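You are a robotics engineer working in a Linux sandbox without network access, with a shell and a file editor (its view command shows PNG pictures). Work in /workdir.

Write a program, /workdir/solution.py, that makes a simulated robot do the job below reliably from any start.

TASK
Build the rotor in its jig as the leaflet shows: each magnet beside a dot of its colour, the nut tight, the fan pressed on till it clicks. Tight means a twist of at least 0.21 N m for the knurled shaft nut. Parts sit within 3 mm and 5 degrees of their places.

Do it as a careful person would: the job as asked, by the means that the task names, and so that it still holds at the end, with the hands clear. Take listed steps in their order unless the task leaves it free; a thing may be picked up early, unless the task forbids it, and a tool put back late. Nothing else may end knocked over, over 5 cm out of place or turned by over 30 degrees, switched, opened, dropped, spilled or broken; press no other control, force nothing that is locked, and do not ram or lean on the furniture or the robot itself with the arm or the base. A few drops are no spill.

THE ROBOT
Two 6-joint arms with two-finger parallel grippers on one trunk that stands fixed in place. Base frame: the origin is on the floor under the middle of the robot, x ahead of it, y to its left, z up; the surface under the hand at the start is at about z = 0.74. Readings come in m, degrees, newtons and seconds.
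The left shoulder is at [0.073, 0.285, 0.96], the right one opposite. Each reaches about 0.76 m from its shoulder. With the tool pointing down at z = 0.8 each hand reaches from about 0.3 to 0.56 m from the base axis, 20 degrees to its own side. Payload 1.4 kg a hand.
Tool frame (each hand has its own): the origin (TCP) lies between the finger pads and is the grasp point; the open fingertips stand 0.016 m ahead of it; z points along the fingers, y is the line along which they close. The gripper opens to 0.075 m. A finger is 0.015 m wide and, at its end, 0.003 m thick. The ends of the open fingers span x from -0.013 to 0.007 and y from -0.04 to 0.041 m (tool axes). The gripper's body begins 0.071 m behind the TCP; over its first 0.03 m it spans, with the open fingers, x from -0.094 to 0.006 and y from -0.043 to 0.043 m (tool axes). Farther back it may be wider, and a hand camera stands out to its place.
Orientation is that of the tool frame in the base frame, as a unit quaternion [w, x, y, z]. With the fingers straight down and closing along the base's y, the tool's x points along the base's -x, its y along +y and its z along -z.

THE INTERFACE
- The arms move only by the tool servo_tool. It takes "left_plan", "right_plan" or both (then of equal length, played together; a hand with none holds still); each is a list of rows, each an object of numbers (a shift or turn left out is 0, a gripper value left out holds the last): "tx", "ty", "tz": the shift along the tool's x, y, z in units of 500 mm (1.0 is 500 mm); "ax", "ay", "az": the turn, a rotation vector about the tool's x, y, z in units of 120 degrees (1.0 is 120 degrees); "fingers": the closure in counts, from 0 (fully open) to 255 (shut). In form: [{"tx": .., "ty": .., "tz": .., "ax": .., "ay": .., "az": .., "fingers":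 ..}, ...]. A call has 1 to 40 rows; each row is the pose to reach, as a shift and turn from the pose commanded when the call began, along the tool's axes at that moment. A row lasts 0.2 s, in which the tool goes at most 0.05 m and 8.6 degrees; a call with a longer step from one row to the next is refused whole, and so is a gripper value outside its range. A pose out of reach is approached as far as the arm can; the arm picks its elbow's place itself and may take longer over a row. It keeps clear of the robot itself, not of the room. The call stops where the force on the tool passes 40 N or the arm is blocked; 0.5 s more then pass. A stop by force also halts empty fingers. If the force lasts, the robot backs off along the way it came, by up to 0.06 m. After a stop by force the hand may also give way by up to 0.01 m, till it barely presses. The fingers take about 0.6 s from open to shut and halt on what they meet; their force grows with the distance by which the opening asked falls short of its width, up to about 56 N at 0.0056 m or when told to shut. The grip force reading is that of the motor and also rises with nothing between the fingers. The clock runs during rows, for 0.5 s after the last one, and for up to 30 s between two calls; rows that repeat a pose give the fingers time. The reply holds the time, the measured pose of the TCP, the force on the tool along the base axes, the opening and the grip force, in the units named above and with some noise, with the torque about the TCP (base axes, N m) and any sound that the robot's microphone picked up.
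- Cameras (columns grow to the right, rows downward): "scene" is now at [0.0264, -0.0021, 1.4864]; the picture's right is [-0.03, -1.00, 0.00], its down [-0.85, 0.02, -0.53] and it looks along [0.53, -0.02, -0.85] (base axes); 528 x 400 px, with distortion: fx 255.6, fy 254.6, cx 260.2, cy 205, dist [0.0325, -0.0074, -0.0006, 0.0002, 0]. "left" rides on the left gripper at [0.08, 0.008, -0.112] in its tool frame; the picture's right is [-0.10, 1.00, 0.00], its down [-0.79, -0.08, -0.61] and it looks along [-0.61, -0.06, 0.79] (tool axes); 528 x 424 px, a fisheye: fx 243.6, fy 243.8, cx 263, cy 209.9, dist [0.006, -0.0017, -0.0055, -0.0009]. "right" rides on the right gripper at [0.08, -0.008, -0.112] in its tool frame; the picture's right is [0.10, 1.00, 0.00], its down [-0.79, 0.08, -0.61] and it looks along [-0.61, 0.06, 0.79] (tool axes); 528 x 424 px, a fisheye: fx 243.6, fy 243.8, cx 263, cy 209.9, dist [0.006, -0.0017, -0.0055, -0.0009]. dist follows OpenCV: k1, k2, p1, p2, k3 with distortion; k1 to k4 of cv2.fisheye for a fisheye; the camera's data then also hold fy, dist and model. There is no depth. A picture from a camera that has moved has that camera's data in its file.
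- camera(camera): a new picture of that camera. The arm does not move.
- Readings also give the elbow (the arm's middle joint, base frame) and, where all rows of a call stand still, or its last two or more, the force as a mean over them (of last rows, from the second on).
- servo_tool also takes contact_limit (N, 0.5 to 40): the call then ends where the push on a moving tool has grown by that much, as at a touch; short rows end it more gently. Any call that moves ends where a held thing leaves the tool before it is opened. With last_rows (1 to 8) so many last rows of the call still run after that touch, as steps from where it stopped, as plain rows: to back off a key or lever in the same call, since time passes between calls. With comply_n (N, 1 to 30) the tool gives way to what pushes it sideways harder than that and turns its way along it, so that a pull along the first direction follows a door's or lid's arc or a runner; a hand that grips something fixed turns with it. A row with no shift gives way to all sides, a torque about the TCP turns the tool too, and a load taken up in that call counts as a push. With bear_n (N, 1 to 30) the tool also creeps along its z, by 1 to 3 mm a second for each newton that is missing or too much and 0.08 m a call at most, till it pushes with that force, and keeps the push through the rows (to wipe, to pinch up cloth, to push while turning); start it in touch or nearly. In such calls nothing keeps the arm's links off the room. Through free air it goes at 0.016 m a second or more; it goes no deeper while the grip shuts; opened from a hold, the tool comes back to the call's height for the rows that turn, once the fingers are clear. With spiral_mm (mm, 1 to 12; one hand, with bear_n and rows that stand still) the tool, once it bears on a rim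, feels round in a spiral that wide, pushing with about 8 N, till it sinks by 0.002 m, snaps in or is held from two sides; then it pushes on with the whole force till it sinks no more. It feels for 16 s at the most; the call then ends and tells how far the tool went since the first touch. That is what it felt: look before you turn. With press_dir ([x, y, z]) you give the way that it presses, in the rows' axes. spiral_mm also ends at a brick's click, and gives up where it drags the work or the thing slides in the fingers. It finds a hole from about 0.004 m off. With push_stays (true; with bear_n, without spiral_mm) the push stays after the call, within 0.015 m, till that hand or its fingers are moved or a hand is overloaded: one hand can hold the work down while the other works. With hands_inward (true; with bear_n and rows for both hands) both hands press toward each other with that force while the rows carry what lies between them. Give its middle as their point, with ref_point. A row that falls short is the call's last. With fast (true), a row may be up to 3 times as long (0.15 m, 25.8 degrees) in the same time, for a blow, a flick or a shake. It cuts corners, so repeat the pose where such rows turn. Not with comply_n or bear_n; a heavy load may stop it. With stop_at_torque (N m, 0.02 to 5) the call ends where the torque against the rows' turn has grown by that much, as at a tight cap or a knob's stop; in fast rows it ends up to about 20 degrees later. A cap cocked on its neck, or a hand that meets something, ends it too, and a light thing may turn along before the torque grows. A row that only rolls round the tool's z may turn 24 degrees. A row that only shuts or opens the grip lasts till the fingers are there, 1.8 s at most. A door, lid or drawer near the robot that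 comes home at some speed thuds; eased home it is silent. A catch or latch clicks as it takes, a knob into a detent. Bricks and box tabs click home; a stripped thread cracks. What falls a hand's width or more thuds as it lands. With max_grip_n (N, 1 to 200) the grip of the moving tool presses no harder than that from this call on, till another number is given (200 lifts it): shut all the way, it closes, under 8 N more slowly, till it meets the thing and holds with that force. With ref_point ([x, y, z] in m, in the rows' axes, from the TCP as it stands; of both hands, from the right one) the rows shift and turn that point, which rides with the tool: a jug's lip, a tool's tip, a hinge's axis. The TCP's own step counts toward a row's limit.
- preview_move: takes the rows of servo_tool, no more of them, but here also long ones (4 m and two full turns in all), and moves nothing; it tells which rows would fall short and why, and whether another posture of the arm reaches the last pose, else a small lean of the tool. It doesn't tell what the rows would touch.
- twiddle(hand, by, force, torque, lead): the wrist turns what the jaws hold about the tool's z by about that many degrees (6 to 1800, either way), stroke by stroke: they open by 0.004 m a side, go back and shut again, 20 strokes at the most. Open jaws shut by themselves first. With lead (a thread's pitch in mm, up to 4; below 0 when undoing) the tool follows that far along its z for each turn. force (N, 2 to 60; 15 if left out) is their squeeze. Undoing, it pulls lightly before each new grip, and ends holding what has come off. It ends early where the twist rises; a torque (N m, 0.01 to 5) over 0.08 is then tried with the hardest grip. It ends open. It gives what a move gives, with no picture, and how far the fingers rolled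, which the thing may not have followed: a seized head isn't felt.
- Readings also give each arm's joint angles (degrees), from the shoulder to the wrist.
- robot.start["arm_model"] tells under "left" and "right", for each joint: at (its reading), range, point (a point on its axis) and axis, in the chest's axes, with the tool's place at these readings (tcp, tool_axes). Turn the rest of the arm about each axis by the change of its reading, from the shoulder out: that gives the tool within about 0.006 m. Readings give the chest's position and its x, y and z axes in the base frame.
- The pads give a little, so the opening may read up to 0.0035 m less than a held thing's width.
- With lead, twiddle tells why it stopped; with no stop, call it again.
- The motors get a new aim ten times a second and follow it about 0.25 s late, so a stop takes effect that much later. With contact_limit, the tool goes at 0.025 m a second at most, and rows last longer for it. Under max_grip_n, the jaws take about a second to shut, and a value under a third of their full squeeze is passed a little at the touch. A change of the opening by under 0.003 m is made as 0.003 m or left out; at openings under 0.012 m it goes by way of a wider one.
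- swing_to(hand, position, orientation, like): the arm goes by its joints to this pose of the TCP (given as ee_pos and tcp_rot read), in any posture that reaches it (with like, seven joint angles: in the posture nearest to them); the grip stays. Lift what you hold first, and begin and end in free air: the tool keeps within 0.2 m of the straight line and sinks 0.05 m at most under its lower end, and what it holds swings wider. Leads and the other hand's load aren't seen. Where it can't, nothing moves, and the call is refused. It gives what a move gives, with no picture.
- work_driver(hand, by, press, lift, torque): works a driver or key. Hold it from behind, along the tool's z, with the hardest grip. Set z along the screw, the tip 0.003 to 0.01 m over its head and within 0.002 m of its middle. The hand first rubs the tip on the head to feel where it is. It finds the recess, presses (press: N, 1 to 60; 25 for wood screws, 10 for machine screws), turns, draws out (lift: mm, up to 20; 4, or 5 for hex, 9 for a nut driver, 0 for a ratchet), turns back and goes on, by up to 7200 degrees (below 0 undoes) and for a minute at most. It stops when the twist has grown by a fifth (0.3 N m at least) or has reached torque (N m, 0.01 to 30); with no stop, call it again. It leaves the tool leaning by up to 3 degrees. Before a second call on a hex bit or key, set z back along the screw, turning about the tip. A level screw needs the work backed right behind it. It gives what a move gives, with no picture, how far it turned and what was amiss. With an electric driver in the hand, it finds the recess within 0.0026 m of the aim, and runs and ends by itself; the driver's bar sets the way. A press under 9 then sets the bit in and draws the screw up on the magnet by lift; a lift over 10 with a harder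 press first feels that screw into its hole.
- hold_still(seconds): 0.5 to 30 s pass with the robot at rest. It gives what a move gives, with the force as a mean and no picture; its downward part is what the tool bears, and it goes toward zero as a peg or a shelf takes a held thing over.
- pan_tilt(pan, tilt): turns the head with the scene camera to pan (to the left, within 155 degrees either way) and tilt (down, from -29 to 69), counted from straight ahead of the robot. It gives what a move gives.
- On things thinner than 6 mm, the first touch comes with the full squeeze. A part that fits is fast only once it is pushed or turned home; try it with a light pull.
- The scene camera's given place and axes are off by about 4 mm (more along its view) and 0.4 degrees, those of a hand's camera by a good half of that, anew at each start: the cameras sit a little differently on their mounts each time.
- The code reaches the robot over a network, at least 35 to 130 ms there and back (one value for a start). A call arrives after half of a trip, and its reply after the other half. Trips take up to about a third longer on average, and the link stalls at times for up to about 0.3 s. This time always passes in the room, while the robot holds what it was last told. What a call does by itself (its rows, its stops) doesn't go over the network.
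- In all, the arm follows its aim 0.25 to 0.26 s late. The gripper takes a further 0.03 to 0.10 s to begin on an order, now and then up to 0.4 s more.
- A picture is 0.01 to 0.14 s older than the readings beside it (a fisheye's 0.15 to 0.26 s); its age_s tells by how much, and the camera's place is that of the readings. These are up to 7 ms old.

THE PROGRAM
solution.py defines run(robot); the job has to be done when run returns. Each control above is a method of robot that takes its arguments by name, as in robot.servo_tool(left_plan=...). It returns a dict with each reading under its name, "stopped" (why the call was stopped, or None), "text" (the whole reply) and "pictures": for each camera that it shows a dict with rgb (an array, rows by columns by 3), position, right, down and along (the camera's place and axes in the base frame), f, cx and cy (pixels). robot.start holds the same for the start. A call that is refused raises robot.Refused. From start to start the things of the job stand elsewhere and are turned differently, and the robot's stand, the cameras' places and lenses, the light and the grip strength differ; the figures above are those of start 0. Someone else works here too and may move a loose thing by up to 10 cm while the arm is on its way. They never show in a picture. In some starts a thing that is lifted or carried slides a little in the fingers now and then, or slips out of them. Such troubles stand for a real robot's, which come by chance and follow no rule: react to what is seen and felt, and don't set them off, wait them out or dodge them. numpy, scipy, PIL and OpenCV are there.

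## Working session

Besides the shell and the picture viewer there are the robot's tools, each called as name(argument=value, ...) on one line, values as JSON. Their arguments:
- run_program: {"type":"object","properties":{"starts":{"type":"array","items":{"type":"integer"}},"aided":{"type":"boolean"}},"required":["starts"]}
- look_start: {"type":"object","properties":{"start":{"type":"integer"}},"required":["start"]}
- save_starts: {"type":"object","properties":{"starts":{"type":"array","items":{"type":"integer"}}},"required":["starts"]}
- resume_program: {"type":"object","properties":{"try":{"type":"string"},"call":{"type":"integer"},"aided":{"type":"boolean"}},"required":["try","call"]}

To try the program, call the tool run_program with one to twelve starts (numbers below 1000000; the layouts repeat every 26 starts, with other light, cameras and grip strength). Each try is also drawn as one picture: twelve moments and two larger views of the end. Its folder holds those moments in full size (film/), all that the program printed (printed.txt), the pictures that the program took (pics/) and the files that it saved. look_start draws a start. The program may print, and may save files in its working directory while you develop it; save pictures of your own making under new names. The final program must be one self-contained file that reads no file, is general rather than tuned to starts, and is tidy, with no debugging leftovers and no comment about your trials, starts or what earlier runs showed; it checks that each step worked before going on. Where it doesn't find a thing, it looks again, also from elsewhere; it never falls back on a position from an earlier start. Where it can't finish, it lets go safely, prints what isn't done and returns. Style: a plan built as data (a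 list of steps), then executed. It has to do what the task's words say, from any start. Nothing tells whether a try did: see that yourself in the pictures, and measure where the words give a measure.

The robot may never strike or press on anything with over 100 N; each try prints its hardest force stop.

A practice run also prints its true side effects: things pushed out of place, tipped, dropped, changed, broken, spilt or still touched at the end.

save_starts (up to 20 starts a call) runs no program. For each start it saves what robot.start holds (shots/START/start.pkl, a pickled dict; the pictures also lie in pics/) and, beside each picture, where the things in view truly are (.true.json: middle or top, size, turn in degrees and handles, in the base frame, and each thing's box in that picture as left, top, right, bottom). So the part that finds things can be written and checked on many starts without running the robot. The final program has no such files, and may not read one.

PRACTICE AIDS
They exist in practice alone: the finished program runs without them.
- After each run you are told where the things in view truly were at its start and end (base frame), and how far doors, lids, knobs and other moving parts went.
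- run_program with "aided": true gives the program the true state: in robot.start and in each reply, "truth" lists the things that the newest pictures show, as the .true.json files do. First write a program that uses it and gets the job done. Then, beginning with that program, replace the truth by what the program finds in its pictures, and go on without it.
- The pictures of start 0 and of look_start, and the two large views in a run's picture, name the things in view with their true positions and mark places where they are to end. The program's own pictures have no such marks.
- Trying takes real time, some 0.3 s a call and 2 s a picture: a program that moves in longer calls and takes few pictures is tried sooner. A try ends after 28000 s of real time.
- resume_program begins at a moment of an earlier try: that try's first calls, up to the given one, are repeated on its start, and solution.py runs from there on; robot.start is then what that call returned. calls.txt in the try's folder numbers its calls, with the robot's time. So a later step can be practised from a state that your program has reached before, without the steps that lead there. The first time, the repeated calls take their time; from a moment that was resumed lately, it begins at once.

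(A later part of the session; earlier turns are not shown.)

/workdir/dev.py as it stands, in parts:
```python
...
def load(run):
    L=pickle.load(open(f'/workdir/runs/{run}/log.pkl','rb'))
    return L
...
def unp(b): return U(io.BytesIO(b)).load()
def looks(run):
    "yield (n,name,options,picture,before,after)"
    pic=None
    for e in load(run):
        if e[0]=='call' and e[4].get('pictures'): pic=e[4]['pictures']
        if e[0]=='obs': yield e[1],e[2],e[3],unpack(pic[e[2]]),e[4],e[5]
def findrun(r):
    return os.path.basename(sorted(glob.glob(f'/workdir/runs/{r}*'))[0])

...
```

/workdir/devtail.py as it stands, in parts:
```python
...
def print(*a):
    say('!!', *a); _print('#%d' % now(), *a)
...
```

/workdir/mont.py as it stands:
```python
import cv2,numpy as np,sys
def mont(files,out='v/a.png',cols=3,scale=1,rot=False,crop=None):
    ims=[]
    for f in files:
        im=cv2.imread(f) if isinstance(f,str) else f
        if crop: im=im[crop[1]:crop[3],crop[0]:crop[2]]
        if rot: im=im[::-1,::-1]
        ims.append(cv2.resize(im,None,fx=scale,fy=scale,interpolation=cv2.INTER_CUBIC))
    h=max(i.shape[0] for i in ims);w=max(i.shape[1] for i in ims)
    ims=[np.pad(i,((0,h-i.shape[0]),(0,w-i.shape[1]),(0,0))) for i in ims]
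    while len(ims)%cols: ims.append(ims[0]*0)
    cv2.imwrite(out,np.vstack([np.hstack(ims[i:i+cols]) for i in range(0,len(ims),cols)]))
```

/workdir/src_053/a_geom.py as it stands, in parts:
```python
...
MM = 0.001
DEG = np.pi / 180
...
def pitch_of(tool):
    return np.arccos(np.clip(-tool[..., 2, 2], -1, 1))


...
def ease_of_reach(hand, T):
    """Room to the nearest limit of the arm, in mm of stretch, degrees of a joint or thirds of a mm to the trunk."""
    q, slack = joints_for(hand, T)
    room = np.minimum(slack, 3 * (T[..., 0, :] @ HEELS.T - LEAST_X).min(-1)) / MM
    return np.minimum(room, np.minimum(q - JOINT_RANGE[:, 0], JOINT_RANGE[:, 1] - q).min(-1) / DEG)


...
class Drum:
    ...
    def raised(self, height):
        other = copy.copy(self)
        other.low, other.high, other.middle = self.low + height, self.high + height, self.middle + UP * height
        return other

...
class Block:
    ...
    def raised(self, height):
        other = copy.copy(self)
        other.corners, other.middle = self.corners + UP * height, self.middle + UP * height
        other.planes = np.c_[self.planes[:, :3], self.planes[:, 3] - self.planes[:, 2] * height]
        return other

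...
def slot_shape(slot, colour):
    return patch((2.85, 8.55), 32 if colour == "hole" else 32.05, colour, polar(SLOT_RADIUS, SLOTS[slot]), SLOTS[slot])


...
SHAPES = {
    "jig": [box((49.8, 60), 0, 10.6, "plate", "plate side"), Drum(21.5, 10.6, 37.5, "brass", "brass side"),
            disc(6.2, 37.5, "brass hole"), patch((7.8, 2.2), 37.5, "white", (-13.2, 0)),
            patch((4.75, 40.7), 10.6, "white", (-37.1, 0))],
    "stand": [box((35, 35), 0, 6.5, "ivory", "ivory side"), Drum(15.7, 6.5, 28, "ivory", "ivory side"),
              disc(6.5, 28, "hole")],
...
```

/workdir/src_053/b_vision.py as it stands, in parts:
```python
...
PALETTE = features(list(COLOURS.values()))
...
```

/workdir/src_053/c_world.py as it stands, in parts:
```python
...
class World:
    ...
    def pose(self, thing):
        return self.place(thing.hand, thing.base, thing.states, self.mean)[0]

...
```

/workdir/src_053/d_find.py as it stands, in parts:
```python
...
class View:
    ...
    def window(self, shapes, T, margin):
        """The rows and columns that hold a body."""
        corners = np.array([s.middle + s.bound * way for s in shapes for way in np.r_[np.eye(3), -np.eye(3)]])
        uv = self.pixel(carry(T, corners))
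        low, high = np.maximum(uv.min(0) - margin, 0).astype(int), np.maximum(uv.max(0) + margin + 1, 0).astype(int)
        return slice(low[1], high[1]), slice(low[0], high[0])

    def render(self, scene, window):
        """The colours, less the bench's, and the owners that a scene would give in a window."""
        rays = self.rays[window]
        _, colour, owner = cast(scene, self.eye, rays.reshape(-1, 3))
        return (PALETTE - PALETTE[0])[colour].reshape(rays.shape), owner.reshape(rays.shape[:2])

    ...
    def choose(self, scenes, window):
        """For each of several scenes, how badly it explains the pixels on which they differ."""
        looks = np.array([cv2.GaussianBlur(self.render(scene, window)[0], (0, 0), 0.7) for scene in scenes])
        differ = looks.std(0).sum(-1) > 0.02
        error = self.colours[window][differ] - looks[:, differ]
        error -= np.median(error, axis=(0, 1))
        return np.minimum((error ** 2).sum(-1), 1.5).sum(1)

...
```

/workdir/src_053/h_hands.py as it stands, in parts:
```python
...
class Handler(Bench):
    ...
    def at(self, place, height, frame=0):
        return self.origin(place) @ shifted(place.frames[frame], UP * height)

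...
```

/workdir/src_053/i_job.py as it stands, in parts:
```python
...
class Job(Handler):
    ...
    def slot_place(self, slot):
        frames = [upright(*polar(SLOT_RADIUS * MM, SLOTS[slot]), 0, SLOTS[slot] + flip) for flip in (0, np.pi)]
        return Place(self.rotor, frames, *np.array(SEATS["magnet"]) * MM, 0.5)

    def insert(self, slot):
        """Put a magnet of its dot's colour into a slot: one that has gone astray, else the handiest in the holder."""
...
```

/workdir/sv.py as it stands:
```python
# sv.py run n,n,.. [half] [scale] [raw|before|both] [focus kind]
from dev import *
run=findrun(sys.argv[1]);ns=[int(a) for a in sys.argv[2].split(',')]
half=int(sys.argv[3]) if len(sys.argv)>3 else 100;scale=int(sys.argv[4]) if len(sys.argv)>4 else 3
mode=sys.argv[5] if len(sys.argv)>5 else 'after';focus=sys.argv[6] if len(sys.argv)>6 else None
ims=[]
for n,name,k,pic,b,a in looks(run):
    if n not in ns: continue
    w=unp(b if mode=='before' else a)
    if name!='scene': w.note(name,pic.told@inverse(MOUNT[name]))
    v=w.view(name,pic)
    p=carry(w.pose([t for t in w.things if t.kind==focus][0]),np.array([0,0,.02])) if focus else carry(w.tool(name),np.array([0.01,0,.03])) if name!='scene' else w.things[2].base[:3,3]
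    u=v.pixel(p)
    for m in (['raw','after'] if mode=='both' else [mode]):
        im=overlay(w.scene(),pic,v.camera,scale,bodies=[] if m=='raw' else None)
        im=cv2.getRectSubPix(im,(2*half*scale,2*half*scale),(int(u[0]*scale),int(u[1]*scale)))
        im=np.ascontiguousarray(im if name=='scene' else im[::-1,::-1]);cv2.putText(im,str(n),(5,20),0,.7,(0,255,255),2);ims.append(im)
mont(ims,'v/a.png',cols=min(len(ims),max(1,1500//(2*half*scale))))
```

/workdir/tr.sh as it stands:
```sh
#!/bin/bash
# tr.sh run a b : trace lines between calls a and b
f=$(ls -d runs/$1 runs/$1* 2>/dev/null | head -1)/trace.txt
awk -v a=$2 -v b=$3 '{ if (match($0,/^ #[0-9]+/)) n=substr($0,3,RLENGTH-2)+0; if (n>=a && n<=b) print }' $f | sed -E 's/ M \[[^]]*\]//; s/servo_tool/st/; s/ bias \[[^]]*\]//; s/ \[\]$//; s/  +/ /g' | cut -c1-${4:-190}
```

```bash
cd /workdir && for r in runs/048_* runs/050_* runs/053_*; do echo "$r $(awk '/==== step 1 /,/==== step 2 /' $r/trace.txt | grep -E 'way shaft|feel (33.5|28.5)' | sed -E 's/way shaft [0-9.]+ (l|r)[a-z]* cost [0-9.]+ w[0-9]+ pitch ([0-9]+) (direct|via).*/[\1\2 \3]/; s/ +feel ([0-9]+).*-> \[ *([-0-9.]+) +([-0-9.]+) +([-0-9.]+) *\].*tilt ([0-9]+).*/(\2,\3,\4 t\5)/' | head -8 | tr '\n' ' ')"; done | cut -c6-230
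```

```text
048_start52 [r42 direct] (1.3,0.4,35. t0) (1.1,0.2,28.6 t0) 
048_start54 [l30 direct] (0.,0.,34.1 t1) (0.2,-0.2,29.5 t1) 
048_start55 [l38 via] [l40 direct] (0.7,-1.,36.3 t0) (0.5,-1.5,29.8 t0) 
048_start56 [l50 direct] (1.3,0.4,38.1 t0) (0.7,-4.5,37.3 t4) (0.2,0.,38.3 t0) (-0.6,-2.3,29.7 t1) 
048_start57 [r38 direct] (1.,1.5,33.9 t1) (0.9,1.3,29.2 t1) 
048_start58 [l38 direct] (0.6,-0.4,33.9 t0) (0.5,-0.3,31.7 t0) 
048_start60 [r48 via] [r43 direct] (0.1,2.4,35.9 t0) (-0.1,2.2,28.6 t0) 
048_start62 [l40 direct] (1.2,1.1,31. t0) (1.2,1.2,27.2 t0) 
048_start63 [l30 direct] (-0.2,-0.2,34.5 t1) (0.1,-0.3,27.4 t1) 
048_start64 [l33 direct] (0.3,0.1,32.1 t0) (0.7,-0.,26. t0) 
048_start66 [l35 direct] (1.,-0.1,34.4 t0) (0.8,0.,29.9 t0) 
048_start67 [l33 direct] (0.7,-0.5,35.1 t0) (0.6,-0.5,29.3 t0) 
050_start68 [l45 direct] (-0.9,1.4,35.5 t1) (-1.1,1.6,25.6 t0) 
050_start71 [l45 via] [l50 direct] (3.9,-0.1,35. t0) (3.3,0.,30.4 t1) 
050_start73 [l30 direct] (1.8,-0.4,34.4 t1) (1.6,-0.4,29.2 t1) 
053_start76 [r50 direct] (-0.4,1.8,35. t0) (-0.4,2.,30.4 t0) 
053_start77 [l60 direct] (0.9,0.3,35.8 t0) (0.8,0.2,29.3 t0) 
053_start78 [r43 direct] (1.7,0.7,34.3 t1) (1.6,0.5,30.1 t1) 
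053_start79 [l45 direct] (2.,-0.8,32.9 t1) (1.9,-0.8,28.5 t0) 
053_start80 [l30 direct] (0.3,-0.1,34.4 t0) (0.2,-0.,29.8 t0) 
053_start81 [l38 via] [l38 direct] (-1.1,0.1,37.9 t1) (0.4,-1.4,29.4 t1) 
053_start82 [l50 direct] (-1.4,-0.1,38.2 t1) (-1.3,-3.,37.6 t3) (0.9,0.3,38.4 t1) (0.8,-6.6,38.2 t3) (0.5,1.8,38.8 t0) (0.1,-8.3,38.7 t3) (0.1,-1.6,39.1 t1) 
053_start83 [r40 direct] (0.7,0.7,33.7 t0) (0.7,0.8,28.6 t1) 
053_start84 [l38 direct] (1.,-0.2,36.8 t0) (0.8,-0.6,29.2 t0) 
053_start85 [l35 direct] (0.,0.1,34.8 t1) (-0.2,0.4,28.8 t1) 
053_start86 [r48 via] [r43 direct] (-1.,2.6,36.3 t4) (-2.8,13.1,35.7 t7) (-1.3,-0.1,37.2 t2) (-1.6,4.2,36.7 t4) (-0.7,-0.3,37.6 t2) (-2.4,10.3,37.4 t5) 
053_start87 [l35 direct] (1.4,-1.2,35.3 t0) (1.3,-1.,29.5 t0) 
```

```bash
cd /workdir && ./tr.sh 053_start85 300 470 200 | grep -v " look \| settle "
```

```text
 #307 bear 4.0 F [-1.6, -0.2, 0.8] tip [611.2 93.9 92.5]
 #308 bear 4.0 F [-4.1, 2.0, 1.0] tip [607.4 96.2 87.5]
 #309 bear 6.0 F [3.0, -0.1, 6.6] tip [607.7 97.2 84.5]
 #310 bear 8.0 F [-3.3, 2.5, 7.0] tip [609.4 97.4 82.9]
 #311 bear 0.0 F [2.6, 0.8, 5.2] tip [612.4 95.7 84.7]
 #313 st l 200 F [4.1, -1.5, -0.1] w 75.0 g 0.1
stands out 3 0.01
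 #316 st l 200 F [1.4, -1.1, -1.0] w 0.0 g 33.6
 #330 bear 4.0 F [-3.5, -0.5, 2.5] tip [615.3 82.8 97.9]
 #331 bear 4.0 F [3.5, -3.2, 3.0] tip [611.1 80.6 92.1]
 #332 bear 6.0 F [3.5, -3.7, 5.6] tip [607.6 79.7 86. ]
 #333 bear 8.0 F [-0.2, -2.0, 7.6] tip [607.4 79.5 83.9]
 #334 bear 0.0 F [-3.7, 0.8, 2.1] tip [609. 79.1 85.6]
 #336 st l 200 F [0.4, -0.7, -0.5] w 75.0 g 0.0
stands out 3 0.01
 #339 st l 200 F [-0.4, -0.8, 0.3] w 0.0 g 39.8
 #349 bear 4.0 F [-5.2, 1.1, -0.4] tip [610.9 99. 90.6]
 #350 bear 4.0 F [4.4, -0.4, 3.2] tip [609. 100.1 86.1]
 #351 bear 6.0 F [1.3, -0.3, 6.3] tip [608.5 101.4 84.1]
 #352 bear 8.0 F [-3.4, -0.1, 6.2] tip [609.7 101.3 83.2]
 #353 bear 0.0 F [-4.6, 0.9, 0.8] tip [610.4 100.4 85.4]
located holder (494.6 -106.8 -0.0) tilt -0.0,0.0 yaw -73.6 TRUE (491 -103 0) tilt 0 yaw 18 
magnets ['red', 'blue']
spot blue False (920.0 580.0 0.0) tilt 0.0,0.0 yaw 0.0 TRUE (528 -141 5) tilt 0 yaw 17
spot blue False (920.0 580.0 0.0) tilt 0.0,0.0 yaw 0.0 TRUE (528 -141 5) tilt 0 yaw 17
spot blue False (920.0 580.0 0.0) tilt 0.0,0.0 yaw 0.0 TRUE (528 -141 5) tilt 0 yaw 17
spot blue False (920.0 580.0 0.0) tilt 0.0,0.0 yaw 0.0 TRUE (528 -141 5) tilt 0 yaw 17
spot blue False (920.0 580.0 0.0) tilt 0.0,0.0 yaw 0.0 TRUE (528 -141 5) tilt 0 yaw 17
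spot blue False (920.0 580.0 0.0) tilt 0.0,0.0 yaw 0.0 TRUE (528 -141 5) tilt 0 yaw 17
spot blue False (920.0 580.0 0.0) tilt 0.0,0.0 yaw 0.0 TRUE (528 -141 5) tilt 0 yaw 17
!! put a magnet into slot 4: the blue can't be found
 #373 st r 200 F [-2.3, 0.7, -0.1] w 75.0 g 0.1
 #376 st l 200 F [1.5, 0.9, 0.0] w 75.0 g 0.0
stands out 3 0.01
 #379 st l 200 F [-2.1, 1.4, -0.4] w 0.0 g 39.3
 #393 bear 4.0 F [3.3, -4.1, 2.9] tip [612.9 91. 93. ]
 #394 bear 4.0 F [-1.4, 1.1, 0.6] tip [609. 88.5 87.5]
 #395 bear 6.0 F [-2.6, 2.5, 4.4] tip [609. 87.8 86.4]
 #396 bear 8.0 F [-1.6, 1.0, 6.4] tip [609.1 87.5 85.4]
 #397 bear 0.0 F [-3.7, 2.0, 0.1] tip [610.1 87.7 87.1]
 #399 st l 200 F [1.0, -0.2, 0.0] w 75.0 g 0.1
stands out 3 0.01
 #402 st l 200 F [-5.8, 1.8, -1.3] w 0.0 g 37.0
 #416 bear 4.0 F [-2.0, 1.5, 0.8] tip [611.5 95.8 93.6]
 #417 bear 4.0 F [-0.4, 1.0, 1.5] tip [607. 99.1 86.6]
 #418 bear 6.0 F [-2.6, 1.3, 4.0] tip [607. 100.2 85. ]
 #419 bear 8.0 F [0.2, 0.8, 5.4] tip [608. 102.8 84.1]
 #420 bear 0.0 F [-3.2, 1.0, 0.5] tip [611.2 101.9 87.8]
 #422 st l 200 F [0.5, 0.2, -1.3] w 74.5 g 0.1
stands out 3 0.01
 #425 st l 200 F [-2.3, 0.7, 0.4] w 0.0 g 37.3
 #430 st l F [-1.2, -0.8, 4.7] w 0.0 g 0.1 ['stops so far: 1, the hardest at 48 N', 'stopped in row 5 (left hand): the force on the tool passed its limit at 48 N (the readings are from after the stop)
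!! put a magnet into slot 4: stopped in row 5 (left hand): the force on the tool passed its limit at 48 N (the readings are from after the stop); the commanded pose is now the measured one
 #431 st l 200 F [1.1, -2.4, 2.6] w 12.0 g 0.1 ['stops so far: 1, the hardest at 48 N']
 #432 swing_to r F [0.3, -0.8, -0.1] w 75.0 g 0.0 ['stops so far: 1, the hardest at 48 N']
 #433 st l F [1.9, -1.1, -0.7] w 12.0 g 0.1 ['stops so far: 1, the hardest at 48 N']
 #434 st l F [2.1, 1.5, 0.8] w 12.0 g 0.1 ['stops so far: 1, the hardest at 48 N']
 #435 swing_to r F [-0.2, 0.0, -0.7] w 75.0 g 0.0 ['stops so far: 1, the hardest at 48 N']
 #436 st r F [-4.3, -1.3, -1.6] w 75.0 g 0.1 ['stops so far: 1, the hardest at 48 N']
located holder (494.4 -106.8 0.0) tilt -0.0,0.0 yaw -73.6 TRUE (491 -103 0) tilt 0 yaw 18 
magnets ['red', 'blue']
 #438 st r F [0.4, -1.4, 0.4] w 75.0 g 0.1 ['stops so far: 1, the hardest at 48 N']
spot blue False (920.0 580.0 0.0) tilt 0.0,0.0 yaw 0.0 TRUE (574 82 55) tilt 0 yaw 59
 #440 st l F [-2.1, 1.4, -1.5] w 12.0 g 0.0 ['stops so far: 1, the hardest at 48 N']
spot blue False (920.0 580.0 0.0) tilt 0.0,0.0 yaw 0.0 TRUE (528 -141 5) tilt 0 yaw 17
 #442 st l F [-1.5, 0.7, -1.4] w 12.0 g 0.1 ['stops so far: 1, the hardest at 48 N']
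spot blue False (920.0 580.0 0.0) tilt 0.0,0.0 yaw 0.0 TRUE (528 -141 5) tilt 0 yaw 17
 #444 st l F [-3.6, 0.4, -0.6] w 12.0 g 0.2 ['stops so far: 1, the hardest at 48 N']
spot blue False (920.0 580.0 0.0) tilt 0.0,0.0 yaw 0.0 TRUE (528 -141 5) tilt 0 yaw 17
 #446 st l F [1.7, 1.0, 0.3] w 12.0 g 0.3 ['stops so far: 1, the hardest at 48 N']
 #447 st r F [-1.5, 0.0, -0.7] w 75.0 g 0.1 ['stops so far: 1, the hardest at 48 N']
spot blue False (920.0 580.0 0.0) tilt 0.0,0.0 yaw 0.0 TRUE (528 -141 5) tilt 0 yaw 17
 #449 st r F [-1.7, -1.1, 0.0] w 75.0 g 0.2 ['stops so far: 1, the hardest at 48 N']
spot blue False (920.0 580.0 0.0) tilt 0.0,0.0 yaw 0.0 TRUE (528 -141 5) tilt 0 yaw 17
 #451 st r F [-4.2, 0.1, -0.8] w 75.0 g 0.1 ['stops so far: 1, the hardest at 48 N']
spot blue False (920.0 580.0 0.0) tilt 0.0,0.0 yaw 0.0 TRUE (528 -141 5) tilt 0 yaw 17
!! put a magnet into slot 4: the blue can't be found
 #453 st r 200 F [-0.7, -0.4, 1.1] w 75.0 g 0.0 ['stops so far: 1, the hardest at 48 N']
 #454 st r F [0.1, 0.2, -0.7] w 75.0 g 0.1 ['stops so far: 1, the hardest at 48 N']
 #455 st r F [0.7, -0.3, 1.6] w 75.0 g 0.0 ['stops so far: 1, the hardest at 48 N']
 #456 st l 200 F [-0.7, -0.3, -0.8] w 75.0 g 0.0 ['stops so far: 1, the hardest at 48 N']
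 #457 st l F [-3.6, 2.5, -1.2] w 75.0 g 0.0 ['stops so far: 1, the hardest at 48 N']
stands out 3 0.01
 #459 st l F [1.4, 0.5, -0.4] w 75.0 g 0.1 ['stops so far: 1, the hardest at 48 N']
 #460 st r 200 F [1.1, -1.1, 0.5] w 0.0 g 37.2 ['stops so far: 1, the hardest at 48 N']
 #461 st r F [-3.3, 0.9, -0.8] w 0.0 g 36.9 ['stops so far: 1, the hardest at 48 N']
 #462 st r F [-3.8, -1.9, 0.3] w 0.0 g 37.0 ['stops so far: 1, the hardest at 48 N']
 #464 st r F [-0.9, -1.2, 0.0] w 0.0 g 36.3 ['stops so far: 1, the hardest at 48 N']
 #466 st r F [4.8, 3.3, 0.1] w 0.0 g 37.0 ['stops so far: 1, the hardest at 48 N']
 #467 st r F [-0.3, -0.7, -1.2] w 0.0 g 37.0 ['stops so far: 1, the hardest at 48 N']
 #468 st r F [-0.4, -0.8, -1.0] w 0.0 g 37.5 ['stops so far: 1, the hardest at 48 N']
 #470 st r F [1.7, 0.5, 1.0] w 0.0 g 37.0 ['stops so far: 1, the hardest at 48 N']
 #470 bear 4.0 F [1.7, 0.5, 1.0] tip [607.5 89.5 86.8]
```

```bash
cd /workdir && ./tr.sh 053_start85 235 306 170 | sed 's/\[.stops so far.*//' ; ./tr.sh 053_start85 422 431 170; ./tr.sh 053_start85 470 490 170 | sed 's/\[.stops so far.*//' | grep -v look
```

```text
 #237 look r [ 0.6 -1. 0.6] ho98 ji91 fa94 nu89 ro59
located holder (494.7 -107.6 0.1) tilt 0.0,0.0 yaw -73.2 TRUE (491 -104 0) tilt 0 yaw 18 
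magnets ['blue', 'red', 'blue']
way blue 8.0 left cost 8.0 w16 pitch 52 direct
 #239 st l 200 F [1.7, 0.9, 1.3] w 28.3 g 0.0
 #242 look l [-3. 0.5 -3.8] ho90 ji51 fa60 nu61 ro53 bl73 re70 bl92
 #243 settle 1 [-2.6 2.6 -3.8]
 #244 look l [ 0.1 1.3 -1. ] ho67 ji78 nu75 ro52 bl78 re94 bl86
 #250 settle 6 [-0.1 -0.3 1. ]
 #251 look l [-0.8 1.5 -2.7] ho71 ji78 nu66 ro55 bl79 re83 bl86
 #251 settle 0 [ 0.7 -1.7 3.7]
 #252 st l 50 F [-2.3, 3.8, -0.3] w 15.0 g 51.0
attached blue (471.8 -114.0 5.1) tilt 0.5,-0.8 yaw 17.1 TRUE (468 -110 5) tilt 1 yaw 18
 #257 look l [ 1.4 -0.2 3.4] ji59 st93 fa93 nu94 ro67 bl97 held blue [-0.1 0.2 -0. 0.1 0.3 -0. ]
 #259 look l [0.9 0.2 0.7] ji71 st81 fa90 nu94 ro60 bl50 held blue [-0.1 0.1 0. 0.2 0.1 0. ]
 #261 settle 2 [ 0.5 -0.3 0.5]
 #263 look l [-0.1 -1. 0.4] ji74 st83 fa90 nu97 ro53 bl20 held blue [-0. -0. 0. -0. 0. -0.]
 feel 83.0 [-2.97 0. 0. ] -> [-2.8 -0.1 82.4] F [-0.9, 0.0, 1.6] TRUE (606 99 82) tilt 1 yaw -1
 #265 look l [ 0.1 0.2 -0.1] ji75 st79 fa93 nu94 ro50 held blue [-0.1 0.1 0. -0.1 0.1 0.1]
 feel 78.0 (np.float64(-2.9749073709617844), 0, 0) -> [-3.5 0. 77. ] F [-0.3, 1.8, 1.2] TRUE (605 99 77) tilt 1 yaw -1
 #267 look l [-0.3 -1.6 0.4] ji75 st65 fa93 nu87 ro54 held blue [-0. -0. 0. -0. 0. -0.]
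 feel 70.0 (0, 0, np.float64(0.0)) -> [-1.8 -0.1 69.9] F [-5.2, 1.8, 3.5] TRUE (607 99 70) tilt 1 yaw -1
 #269 st l 200 F [1.2, -1.3, 0.9] w 21.9 g 0.1
 #271 st l 200 F [2.4, -1.5, -0.6] w 74.7 g 0.1
 #273 look l [ 2. 1. -0.9] ho98 ji70 st98 fa86 nu95 ro61 re92 bl73
stands out 3 0.01
 #274 st l 200 F [-4.6, 1.8, -0.8] w 0.0 g 37.1
 #276 look l [-0.8 -0.2 1.8] ho97 ji70 st100 fa88 nu100 ro55 re78 bl75
 #277 settle 1 [-5.7 -2.3 1.7]
 #278 look l [0.8 1.6 1.2] ho97 ji70 st93 fa96 ro52 bl76
 #286 settle 8 [-4.8 -3.1 -2.6]
 #287 look l [1.3 1.4 1.4] ho97 ji69 st91 fa92 ro50 bl88
 #287 settle 0 [-6.5 -5.3 -3.6]
 #288 bear 4.0 F [-2.7, 2.4, 4.6] tip [622.8 97.7 100.9]
 #289 bear 4.0 F [2.5, 1.3, 5.8] tip [624.3 98.7 98.8]
 #290 bear 6.0 F [3.3, 2.0, 5.6] tip [624.9 100. 95.5]
 #291 bear 8.0 F [-3.9, 3.4, 5.3] tip [620.7 103.3 87. ]
 #292 bear 0.0 F [0.3, 1.1, 2.7] tip [622.6 102.9 86.5]
 #294 st l 200 F [4.6, 7.9, 2.1] w 74.3 g 0.1
 #296 look l [ 2.1 0.8 -1.9] ho100 ji67 st98 fa100 nu95 ro57 re91 bl73
stands out 3 0.01
 #297 st l 200 F [4.8, -1.2, 1.1] w 0.0 g 39.6
 #299 look l [-0.9 -0.7 2. ] ho100 ji80 st100 fa100 ro55 re92 bl85
 #300 settle 1 [3.7 2.1 4.9]
 #301 look l [1.6 2.5 0.2] ho92 ji74 st100 fa100 ro54 re100 bl92
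 #305 settle 4 [-0.5 0.6 -0.1]
 #306 look l [-0.2 -0.1 -1.1] ho93 ji76 st100 fa100 ro53 re100 bl69
 #306 settle 0 [-0.3 0.7 1.3]
 #422 st l 200 F [0.5, 0.2, -1.3] w 74.5 g 0.1
 #424 look l [ 2.3 1.5 -1.6] ho100 ji70 st96 fa100 nu100 ro58 re91 bl86
stands out 3 0.01
 #425 st l 200 F [-2.3, 0.7, 0.4] w 0.0 g 37.3
 #429 look l [ 0.1 -3.4 2.5] ji75 st87 fa92 nu93 ro55
 #430 st l F [-1.2, -0.8, 4.7] w 0.0 g 0.1 ['stops so far: 1, the hardest at 48 N', 'stopped in row 5 (left hand): the force on the tool passed its limit at 48 N (the rea
!! put a magnet into slot 4: stopped in row 5 (left hand): the force on the tool passed its limit at 48 N (the readings are from after the stop); the commanded pose is no
 #431 st l 200 F [1.1, -2.4, 2.6] w 12.0 g 0.1 ['stops so far: 1, the hardest at 48 N']
 #470 st r F [1.7, 0.5, 1.0] w 0.0 g 37.0 
 #470 bear 4.0 F [1.7, 0.5, 1.0] tip [607.5 89.5 86.8]
 #471 st r F [-1.3, -1.1, 2.3] w 0.0 g 36.9 
 #471 bear 4.0 F [-1.3, -1.1, 2.3] tip [605.7 89.5 86.4]
 #472 st r F [-0.3, -1.1, 5.7] w 0.0 g 36.8 
 #472 bear 6.0 F [-0.3, -1.1, 5.7] tip [604. 89.3 85.3]
 #473 st r F [-0.6, -0.7, 5.7] w 0.0 g 36.7 
 #473 bear 8.0 F [-0.6, -0.7, 5.7] tip [603.5 88.7 85. ]
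 #474 st r F [-1.6, -0.6, 0.9] w 0.0 g 37.7 
 #474 bear 0.0 F [-1.6, -0.6, 0.9] tip [605.3 89.4 89.2]
 #475 st r F [3.2, 1.8, 0.2] w 0.0 g 37.1 
 #476 st r F [3.1, -1.4, -1.1] w 0.0 g 36.5 
 #477 st r F [1.3, -2.2, 0.9] w 0.0 g 37.3 
 #478 st l F [-2.5, 1.8, -0.9] w 75.0 g 0.1 
stands out 3 0.0
==== step 7 put a magnet into slot 5 call 479 t 742.7 real 06:11:02
 #480 st l F [2.8, 1.4, 0.7] w 75.0 g 0.2 
 #481 st r 200 F [0.2, -0.9, 0.2] w 74.5 g 0.1 
 #482 st r F [-4.1, -2.0, -1.0] w 74.5 g 0.0 
located holder (494.6 -107.0 0.0) tilt -0.0,0.0 yaw -73.4 TRUE (491 -103 0) tilt 0 yaw 18 
magnets ['red', 'blue']
way red 4.8 left cost 4.8 w5 pitch 45 direct
 #484 st r F [1.0, -2.0, 0.4] w 74.5 g 0.1 
 #485 st l 200 F [0.8, 1.3, 0.2] w 19.3 g 0.1 
 #486 st l F [-3.5, -0.1, -1.0] w 19.3 g 0.0 
 #487 st l F [-3.3, 1.8, 1.1] w 19.3 g 0.0 
 #489 st l F [-4.3, 3.0, 0.3] w 19.3 g 0.0 
 #489 settle 1 [-0.9 -0.7 -0.2]
```

```bash
cd /workdir && python3 - <<'E'
from dev import *
L=load('053_start85');last=None
for e in L:
    if e[0]=='call' and 250<e[1]<490:
        b=[(t['name'][:4],t['centre'],t['yaw'],t['tilt'],t['foot_top_z']) for t in e[4].get('truth') or [] if 'blue' in t['name'] and t['centre'][0]>.595]
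        if b and b!=last: print(e[1],b);last=b
E
python3 sv.py 053_start85 315,338,378,424,427 45 5 both rotor
```

```text
255 [('blue', [0.609, 0.101, 0.893], -91.0, 1, [0.877, 0.909])]
256 [('blue', [0.606, 0.101, 0.876], -92.0, 2, [0.86, 0.892])]
257 [('blue', [0.608, 0.1, 0.878], -92.0, 1, [0.862, 0.894])]
258 [('blue', [0.605, 0.1, 0.845], -92.0, 1, [0.829, 0.861])]
260 [('blue', [0.604, 0.099, 0.844], -91.0, 1, [0.828, 0.86])]
261 [('blue', [0.605, 0.099, 0.845], -91.0, 1, [0.829, 0.861])]
262 [('blue', [0.606, 0.099, 0.838], -91.0, 1, [0.822, 0.854])]
264 [('blue', [0.605, 0.099, 0.833], -91.0, 1, [0.817, 0.849])]
266 [('blue', [0.607, 0.099, 0.826], -91.0, 1, [0.81, 0.842])]
269 [('blue', [0.606, 0.099, 0.811], -92.0, 0, [0.795, 0.827])]
277 [('blue', [0.606, 0.098, 0.811], -92.0, 2, [0.795, 0.827])]
279 [('blue', [0.605, 0.099, 0.811], -91.0, 2, [0.795, 0.827])]
280 [('blue', [0.605, 0.098, 0.811], -91.0, 2, [0.795, 0.827])]
290 [('blue', [0.605, 0.099, 0.811], -91.0, 2, [0.795, 0.827])]
292 [('blue', [0.606, 0.098, 0.811], -92.0, 2, [0.795, 0.827])]
293 [('blue', [0.606, 0.1, 0.811], -91.0, 0, [0.795, 0.827])]
294 [('blue', [0.605, 0.098, 0.811], -91.0, 2, [0.795, 0.827])]
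295 [('blue', [0.606, 0.1, 0.811], -91.0, 0, [0.795, 0.827])]
307 [('blue', [0.605, 0.1, 0.811], -91.0, 1, [0.795, 0.827])]
308 [('blue', [0.605, 0.099, 0.811], -91.0, 2, [0.795, 0.827])]
310 [('blue', [0.606, 0.099, 0.811], -91.0, 1, [0.795, 0.827])]
311 [('blue', [0.607, 0.098, 0.81], -91.0, 2, [0.794, 0.826])]
312 [('blue', [0.606, 0.1, 0.811], -91.0, 0, [0.795, 0.827])]
319 [('blue', [0.606, 0.1, 0.811], -91.0, 2, [0.795, 0.827])]
321 [('blue', [0.606, 0.101, 0.811], -91.0, 2, [0.794, 0.827])]
322 [('blue', [0.606, 0.101, 0.811], -90.0, 2, [0.794, 0.827])]
324 [('blue', [0.606, 0.101, 0.811], -90.0, 2, [0.795, 0.827])]
331 [('blue', [0.605, 0.101, 0.811], -91.0, 2, [0.795, 0.827])]
333 [('blue', [0.606, 0.1, 0.811], -91.0, 1, [0.795, 0.827])]
334 [('blue', [0.606, 0.1, 0.811], -91.0, 2, [0.795, 0.827])]
335 [('blue', [0.606, 0.099, 0.811], -91.0, 0, [0.795, 0.827])]
350 [('blue', [0.607, 0.099, 0.81], -91.0, 1, [0.795, 0.826])]
353 [('blue', [0.606, 0.099, 0.811], -91.0, 0, [0.795, 0.827])]
```

View /workdir/v/a.png

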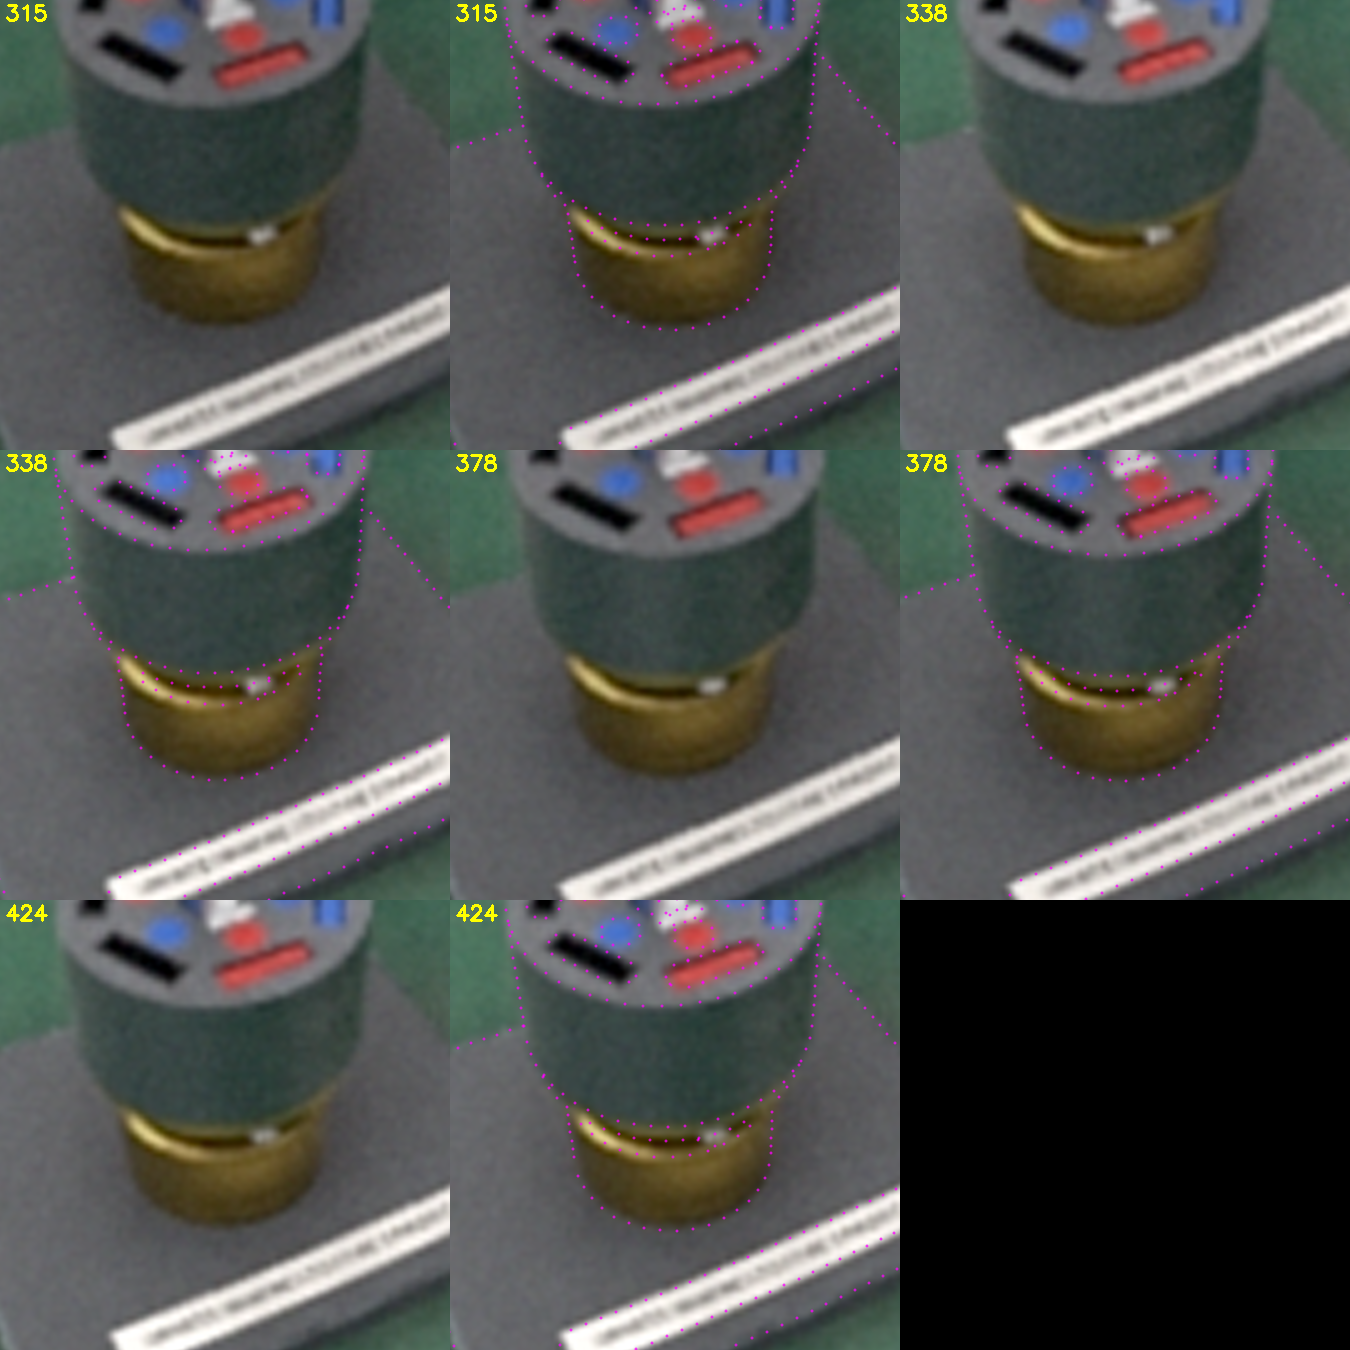

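```bash
cd /workdir && cat > t67.py <<'E'
# stands_out replay: t67.py run n slot
from dev import *
run=findrun(sys.argv[1]);ims=[]
L=load(run)
for n in map(int,sys.argv[2].split(',')):
    slot=int(sys.argv[3])
    job=unp([e for e in L if e[0]=='mark' and e[2]==n][0][3])
    for k,name,kw,pic,b,a in looks(run):
        if k==n: break
    view=job.world.view(name,pic);self=job
    place, colour = self.slot_place(slot), self.dots[slot]
    flush = ([slot_shape(slot, colour).raised(place.rest)], self.world.pose(self.rotor))
    heights, scene = MM * np.array([0, 3, 6, 10, 14, 18, 23, 28]), self.world.scene()
    scenes = [scene + [flush, (SHAPES[colour], self.at(place, place.rest + height))] for height in heights]
    win=view.window(SHAPES[colour], self.at(place, place.entry - 2 * MM), 2)
    print(n,view.choose([scene] + scenes, win).round(1))
    def rgb(F): 
        mix = np.float32([[0.25, 1, 0.4], [0.35, -1, 0.4], [0.15, 0, -0.8]])
        return np.clip(np.exp((F+PALETTE[0])@np.linalg.inv(mix))-14,0,255).astype(np.uint8)
    for a in (pic.rgb[win].astype(np.uint8),rgb(view.colours[win]),rgb(view.render(scenes[0],win)[0]),rgb(view.render(scenes[3],win)[0])):
        ims.append(cv2.resize(a[::-1,::-1],(360,360),interpolation=cv2.INTER_NEAREST))
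mont(ims,'v/a.png',cols=4)
E
python3 t67.py 053_start85 315,424,479 3; python3 - <<'E'
import sys; sys.path.insert(0,'/workdir')
import os; os.chdir('/workdir')
from dev import *
L=load('053_start85')
for e in L:
    if e[0]=='call' and 424<=e[1]<=431 and e[2]!='camera':
        h='left'
        r=e[4];w,x,y,z=r[h+'_tcp_rot'];T=pose(r[h+'_ee_pos'],Rotation.from_quat([x,y,z,w]).as_matrix())
        print(e[1],e[2],len(e[3].get('left_plan',[])),r[h+'_joint angles'],r[h+'_ee_pos'],'pitch %.0f'%(pitch_of(T)/DEG),'ease %.0f'%ease_of_reach(h,T),r[h+'_force'])
E
```

```text
315 [127.8  88.1  92.4  97.5  76.3 101.6 145.8 178.1 204.7]
424 [138.9  98.  104.8 112.3  88.4 112.1 158.3 193.2 219.7]
479 [124.5  86.   92.9 102.6  86.5 101.1 148.8 192.5 208.8]
425 servo_tool 1 [21.1, 56.0, 0.0, 42.4, 65.6, 91.5, 2.7] [0.5406, 0.117, 0.8886] pitch 16 ease 16 [-2.3, 0.7, 0.4]
426 servo_tool 1 [21.2, 53.3, 0.0, 42.7, 67.4, 91.5, 2.6] [0.5343, 0.1181, 0.9088] pitch 17 ease 17 [3.3, 0.1, 0.3]
427 servo_tool 6 [25.5, 33.3, 0.0, 90.5, 11.7, 107.0, 15.1] [0.5614, 0.1028, 0.8965] pitch 47 ease 71 [2.8, -1.0, -0.1]
428 servo_tool 1 [25.3, 34.6, 0.0, 92.3, 6.9, 107.5, 15.4] [0.5674, 0.1036, 0.8839] pitch 49 ease 70 [-1.5, 0.3, 0.3]
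430 servo_tool 7 [24.7, 38.6, 0.0, 88.0, 8.2, 106.9, 14.4] [0.5795, 0.1024, 0.8712] pitch 48 ease 71 [-1.2, -0.8, 4.7]
431 servo_tool 1 [24.9, 38.4, 0.0, 88.3, 8.0, 106.7, 14.6] [0.5784, 0.1001, 0.8721] pitch 48 ease 71 [1.1, -2.4, 2.6]
```

View /workdir/v/a.png

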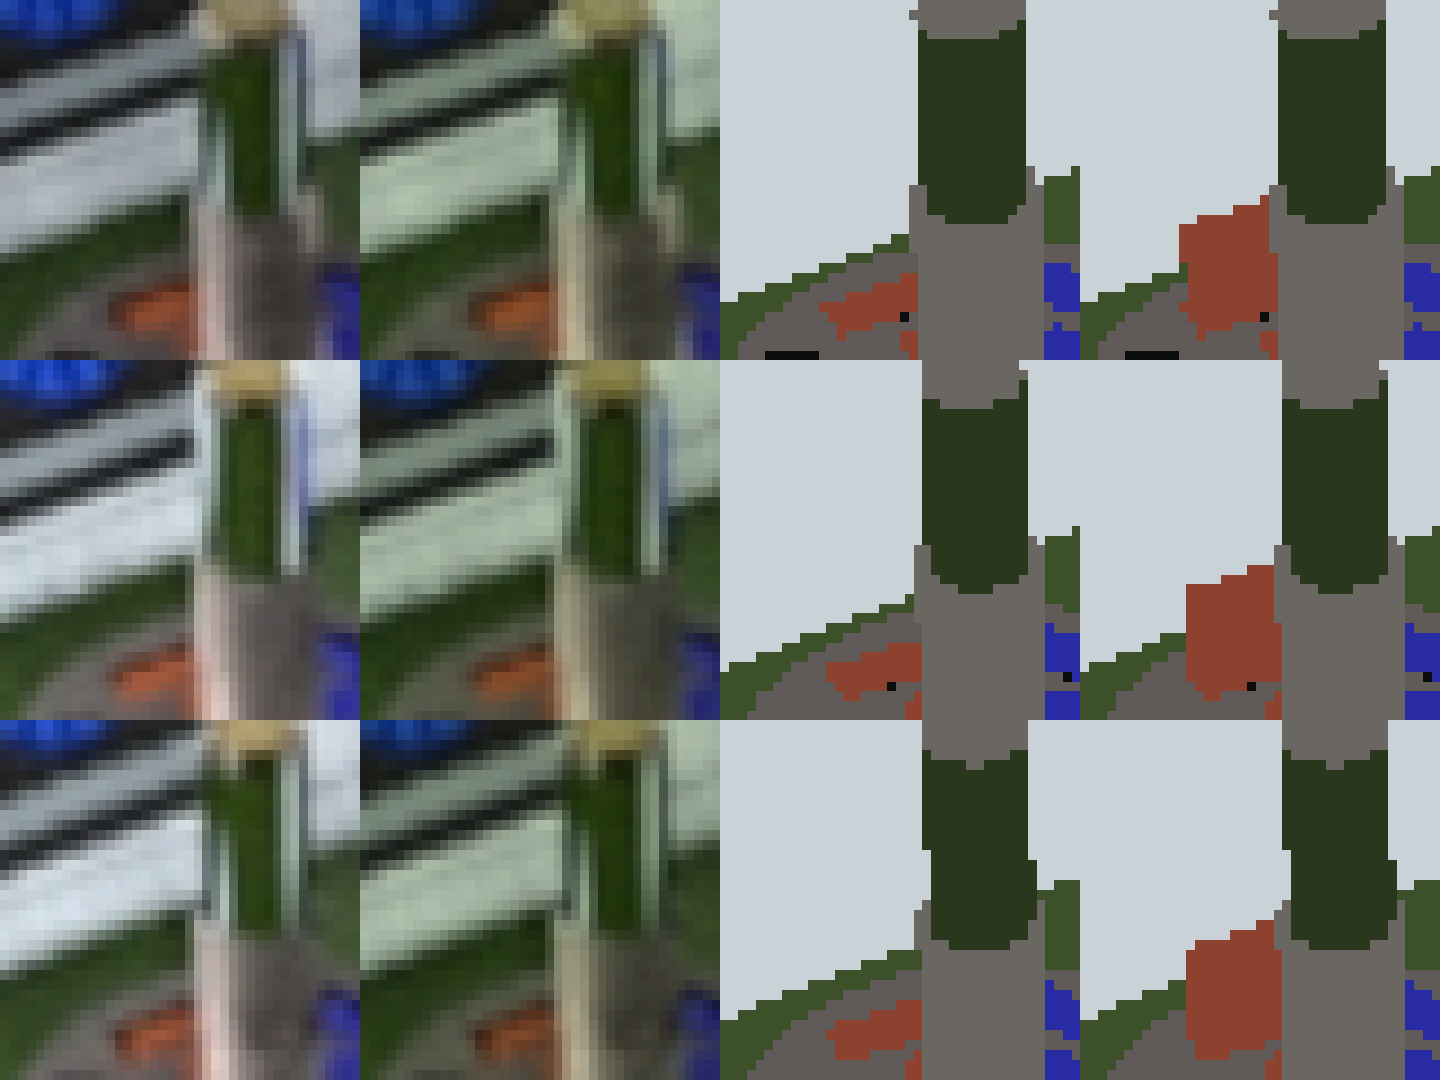

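```bash
cd /workdir && ./tr.sh 053_start76 95 262 150 | grep -v "settle\|look\| st " | sed 's/np.float64//g' | cut -c1-140 | head -40
```

```text
 feel 125.5 (0, 0, 0) -> [ -0.7 0.7 126.6] F [-3.0, -0.4, -3.8] TRUE (534 -100 128) tilt 0 yaw -1
 feel 120.5 (0, 0, 0) -> [ -0.3 0.9 121.1] F [0.4, 0.5, -3.2] TRUE (535 -100 122) tilt 0 yaw -1
 feel 111.1 (0, 0, 0) -> [ 0.3 1.3 111.2] F [-4.2, -1.9, -3.9] TRUE (535 -100 112) tilt 0 yaw -1
 feel 101.2 (0, 0, 0) -> [ -0.4 1.3 102.1] F [-0.2, 0.3, -3.1] TRUE (535 -100 103) tilt 0 yaw -1
 feel 92.1 (0, 0, 0) -> [-0.2 1.2 93.2] F [-0.4, 0.3, -2.5] TRUE (535 -100 94) tilt 0 yaw -1
 feel 83.2 (0, 0, 0) -> [-0.1 0.5 83.1] F [0.8, 0.8, -3.1] TRUE (536 -101 84) tilt 1 yaw -1
 feel 73.1 (0, 0, 0) -> [ 0.2 0.7 75.4] F [-0.2, 0.1, -1.8] TRUE (536 -100 76) tilt 1 yaw -1
 feel 65.4 (0, 0, 0) -> [ 0.1 0.8 66.2] F [-0.2, 0.4, -1.9] TRUE (536 -100 67) tilt 1 yaw -1
 feel 58.0 (0, 0, 0) -> [-0.6 0.6 57.4] F [0.3, 0.4, -3.2] TRUE (535 -100 58) tilt 1 yaw -1
rests core True [ 0.1 0.1 53.8] TRUE (535 -100 55) tilt 0 yaw -1
==== step 3 put a magnet into slot 1 call 116 t 160.2 real 06:00:32
located holder (426.7 -188.7 -0.1) tilt 0.0,0.0 yaw -53.8 TRUE (422 -189 0) tilt 0 yaw 36 
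magnets ['red', 'blue', 'red', 'blue', 'red', 'blue']
way red 2.7 right cost 2.7 w16 pitch 30 direct
attached red (445.5 -174.3 5.0) tilt -0.1,0.1 yaw 36.6 TRUE (442 -174 5) tilt 0 yaw 36
 feel 83.0 [-0.05 0. 0. ] -> [ 0.6 -2. 86.5] F [-1.8, -1.7, 6.4] TRUE (515 -102 87) tilt 4 yaw -2
 feel 83.0 [-0.05 0. 0. ] -> [-1.7 1.2 86.1] F [-1.1, 0.2, 8.4] TRUE (513 -98 86) tilt 6 yaw -1
 feel 83.0 [1.15 0. 0. ] -> [ 0.2 -0.7 85.7] F [0.8, 1.1, 7.5] TRUE (514 -100 86) tilt 8 yaw -2
 feel 78.0 ((-0.04844161399437845), 0, 0) -> [ 1.5 -0.1 83.8] F [-1.2, -0.3, 7.7] TRUE (516 -100 84) tilt 7 yaw -2
 feel 83.0 [-1.35 0. 0. ] -> [-1.9 -0.5 86.3] F [0.9, 1.2, 7.0] TRUE (513 -100 86) tilt 7 yaw -2
 feel 83.0 [-0.05 0.9 0. ] -> [-1.6 1.1 85.9] F [-0.1, -0.2, 6.0] TRUE (513 -98 86) tilt 8 yaw -1
 feel 83.0 [-0.05 -0.9 0. ] -> [-1. -2.2 86.3] F [1.1, 1.2, 8.0] TRUE (514 -102 87) tilt 7 yaw -2
 feel 83.0 [-2.65 0. 0. ] -> [-3.9 1.3 86.4] F [-0.2, 0.2, 9.3] TRUE (511 -98 87) tilt 7 yaw -1
 feel 83.0 [2.35 0. 0. ] -> [ 2. 0.8 85.7] F [0.5, 0.9, 8.4] TRUE (517 -98 86) tilt 7 yaw -2
 feel 83.0 [-1.35 0.9 0. ] -> [-1.4 0.4 85.9] F [0.7, 1.2, 9.4] TRUE (513 -99 86) tilt 8 yaw -2
 feel 78.0 ((-0.04844161399437845), 0, 0) -> [-0.4 0.5 86. ] F [-0.2, 0.6, 10.3] TRUE (513 -99 86) tilt 7 yaw -2
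 feel 83.0 [-1.35 -0.9 0. ] -> [-1.1 -3.1 86.4] F [0.8, -0.2, 8.6] TRUE (514 -103 87) tilt 7 yaw -2
!! put a magnet into slot 1: the red won't go on
```

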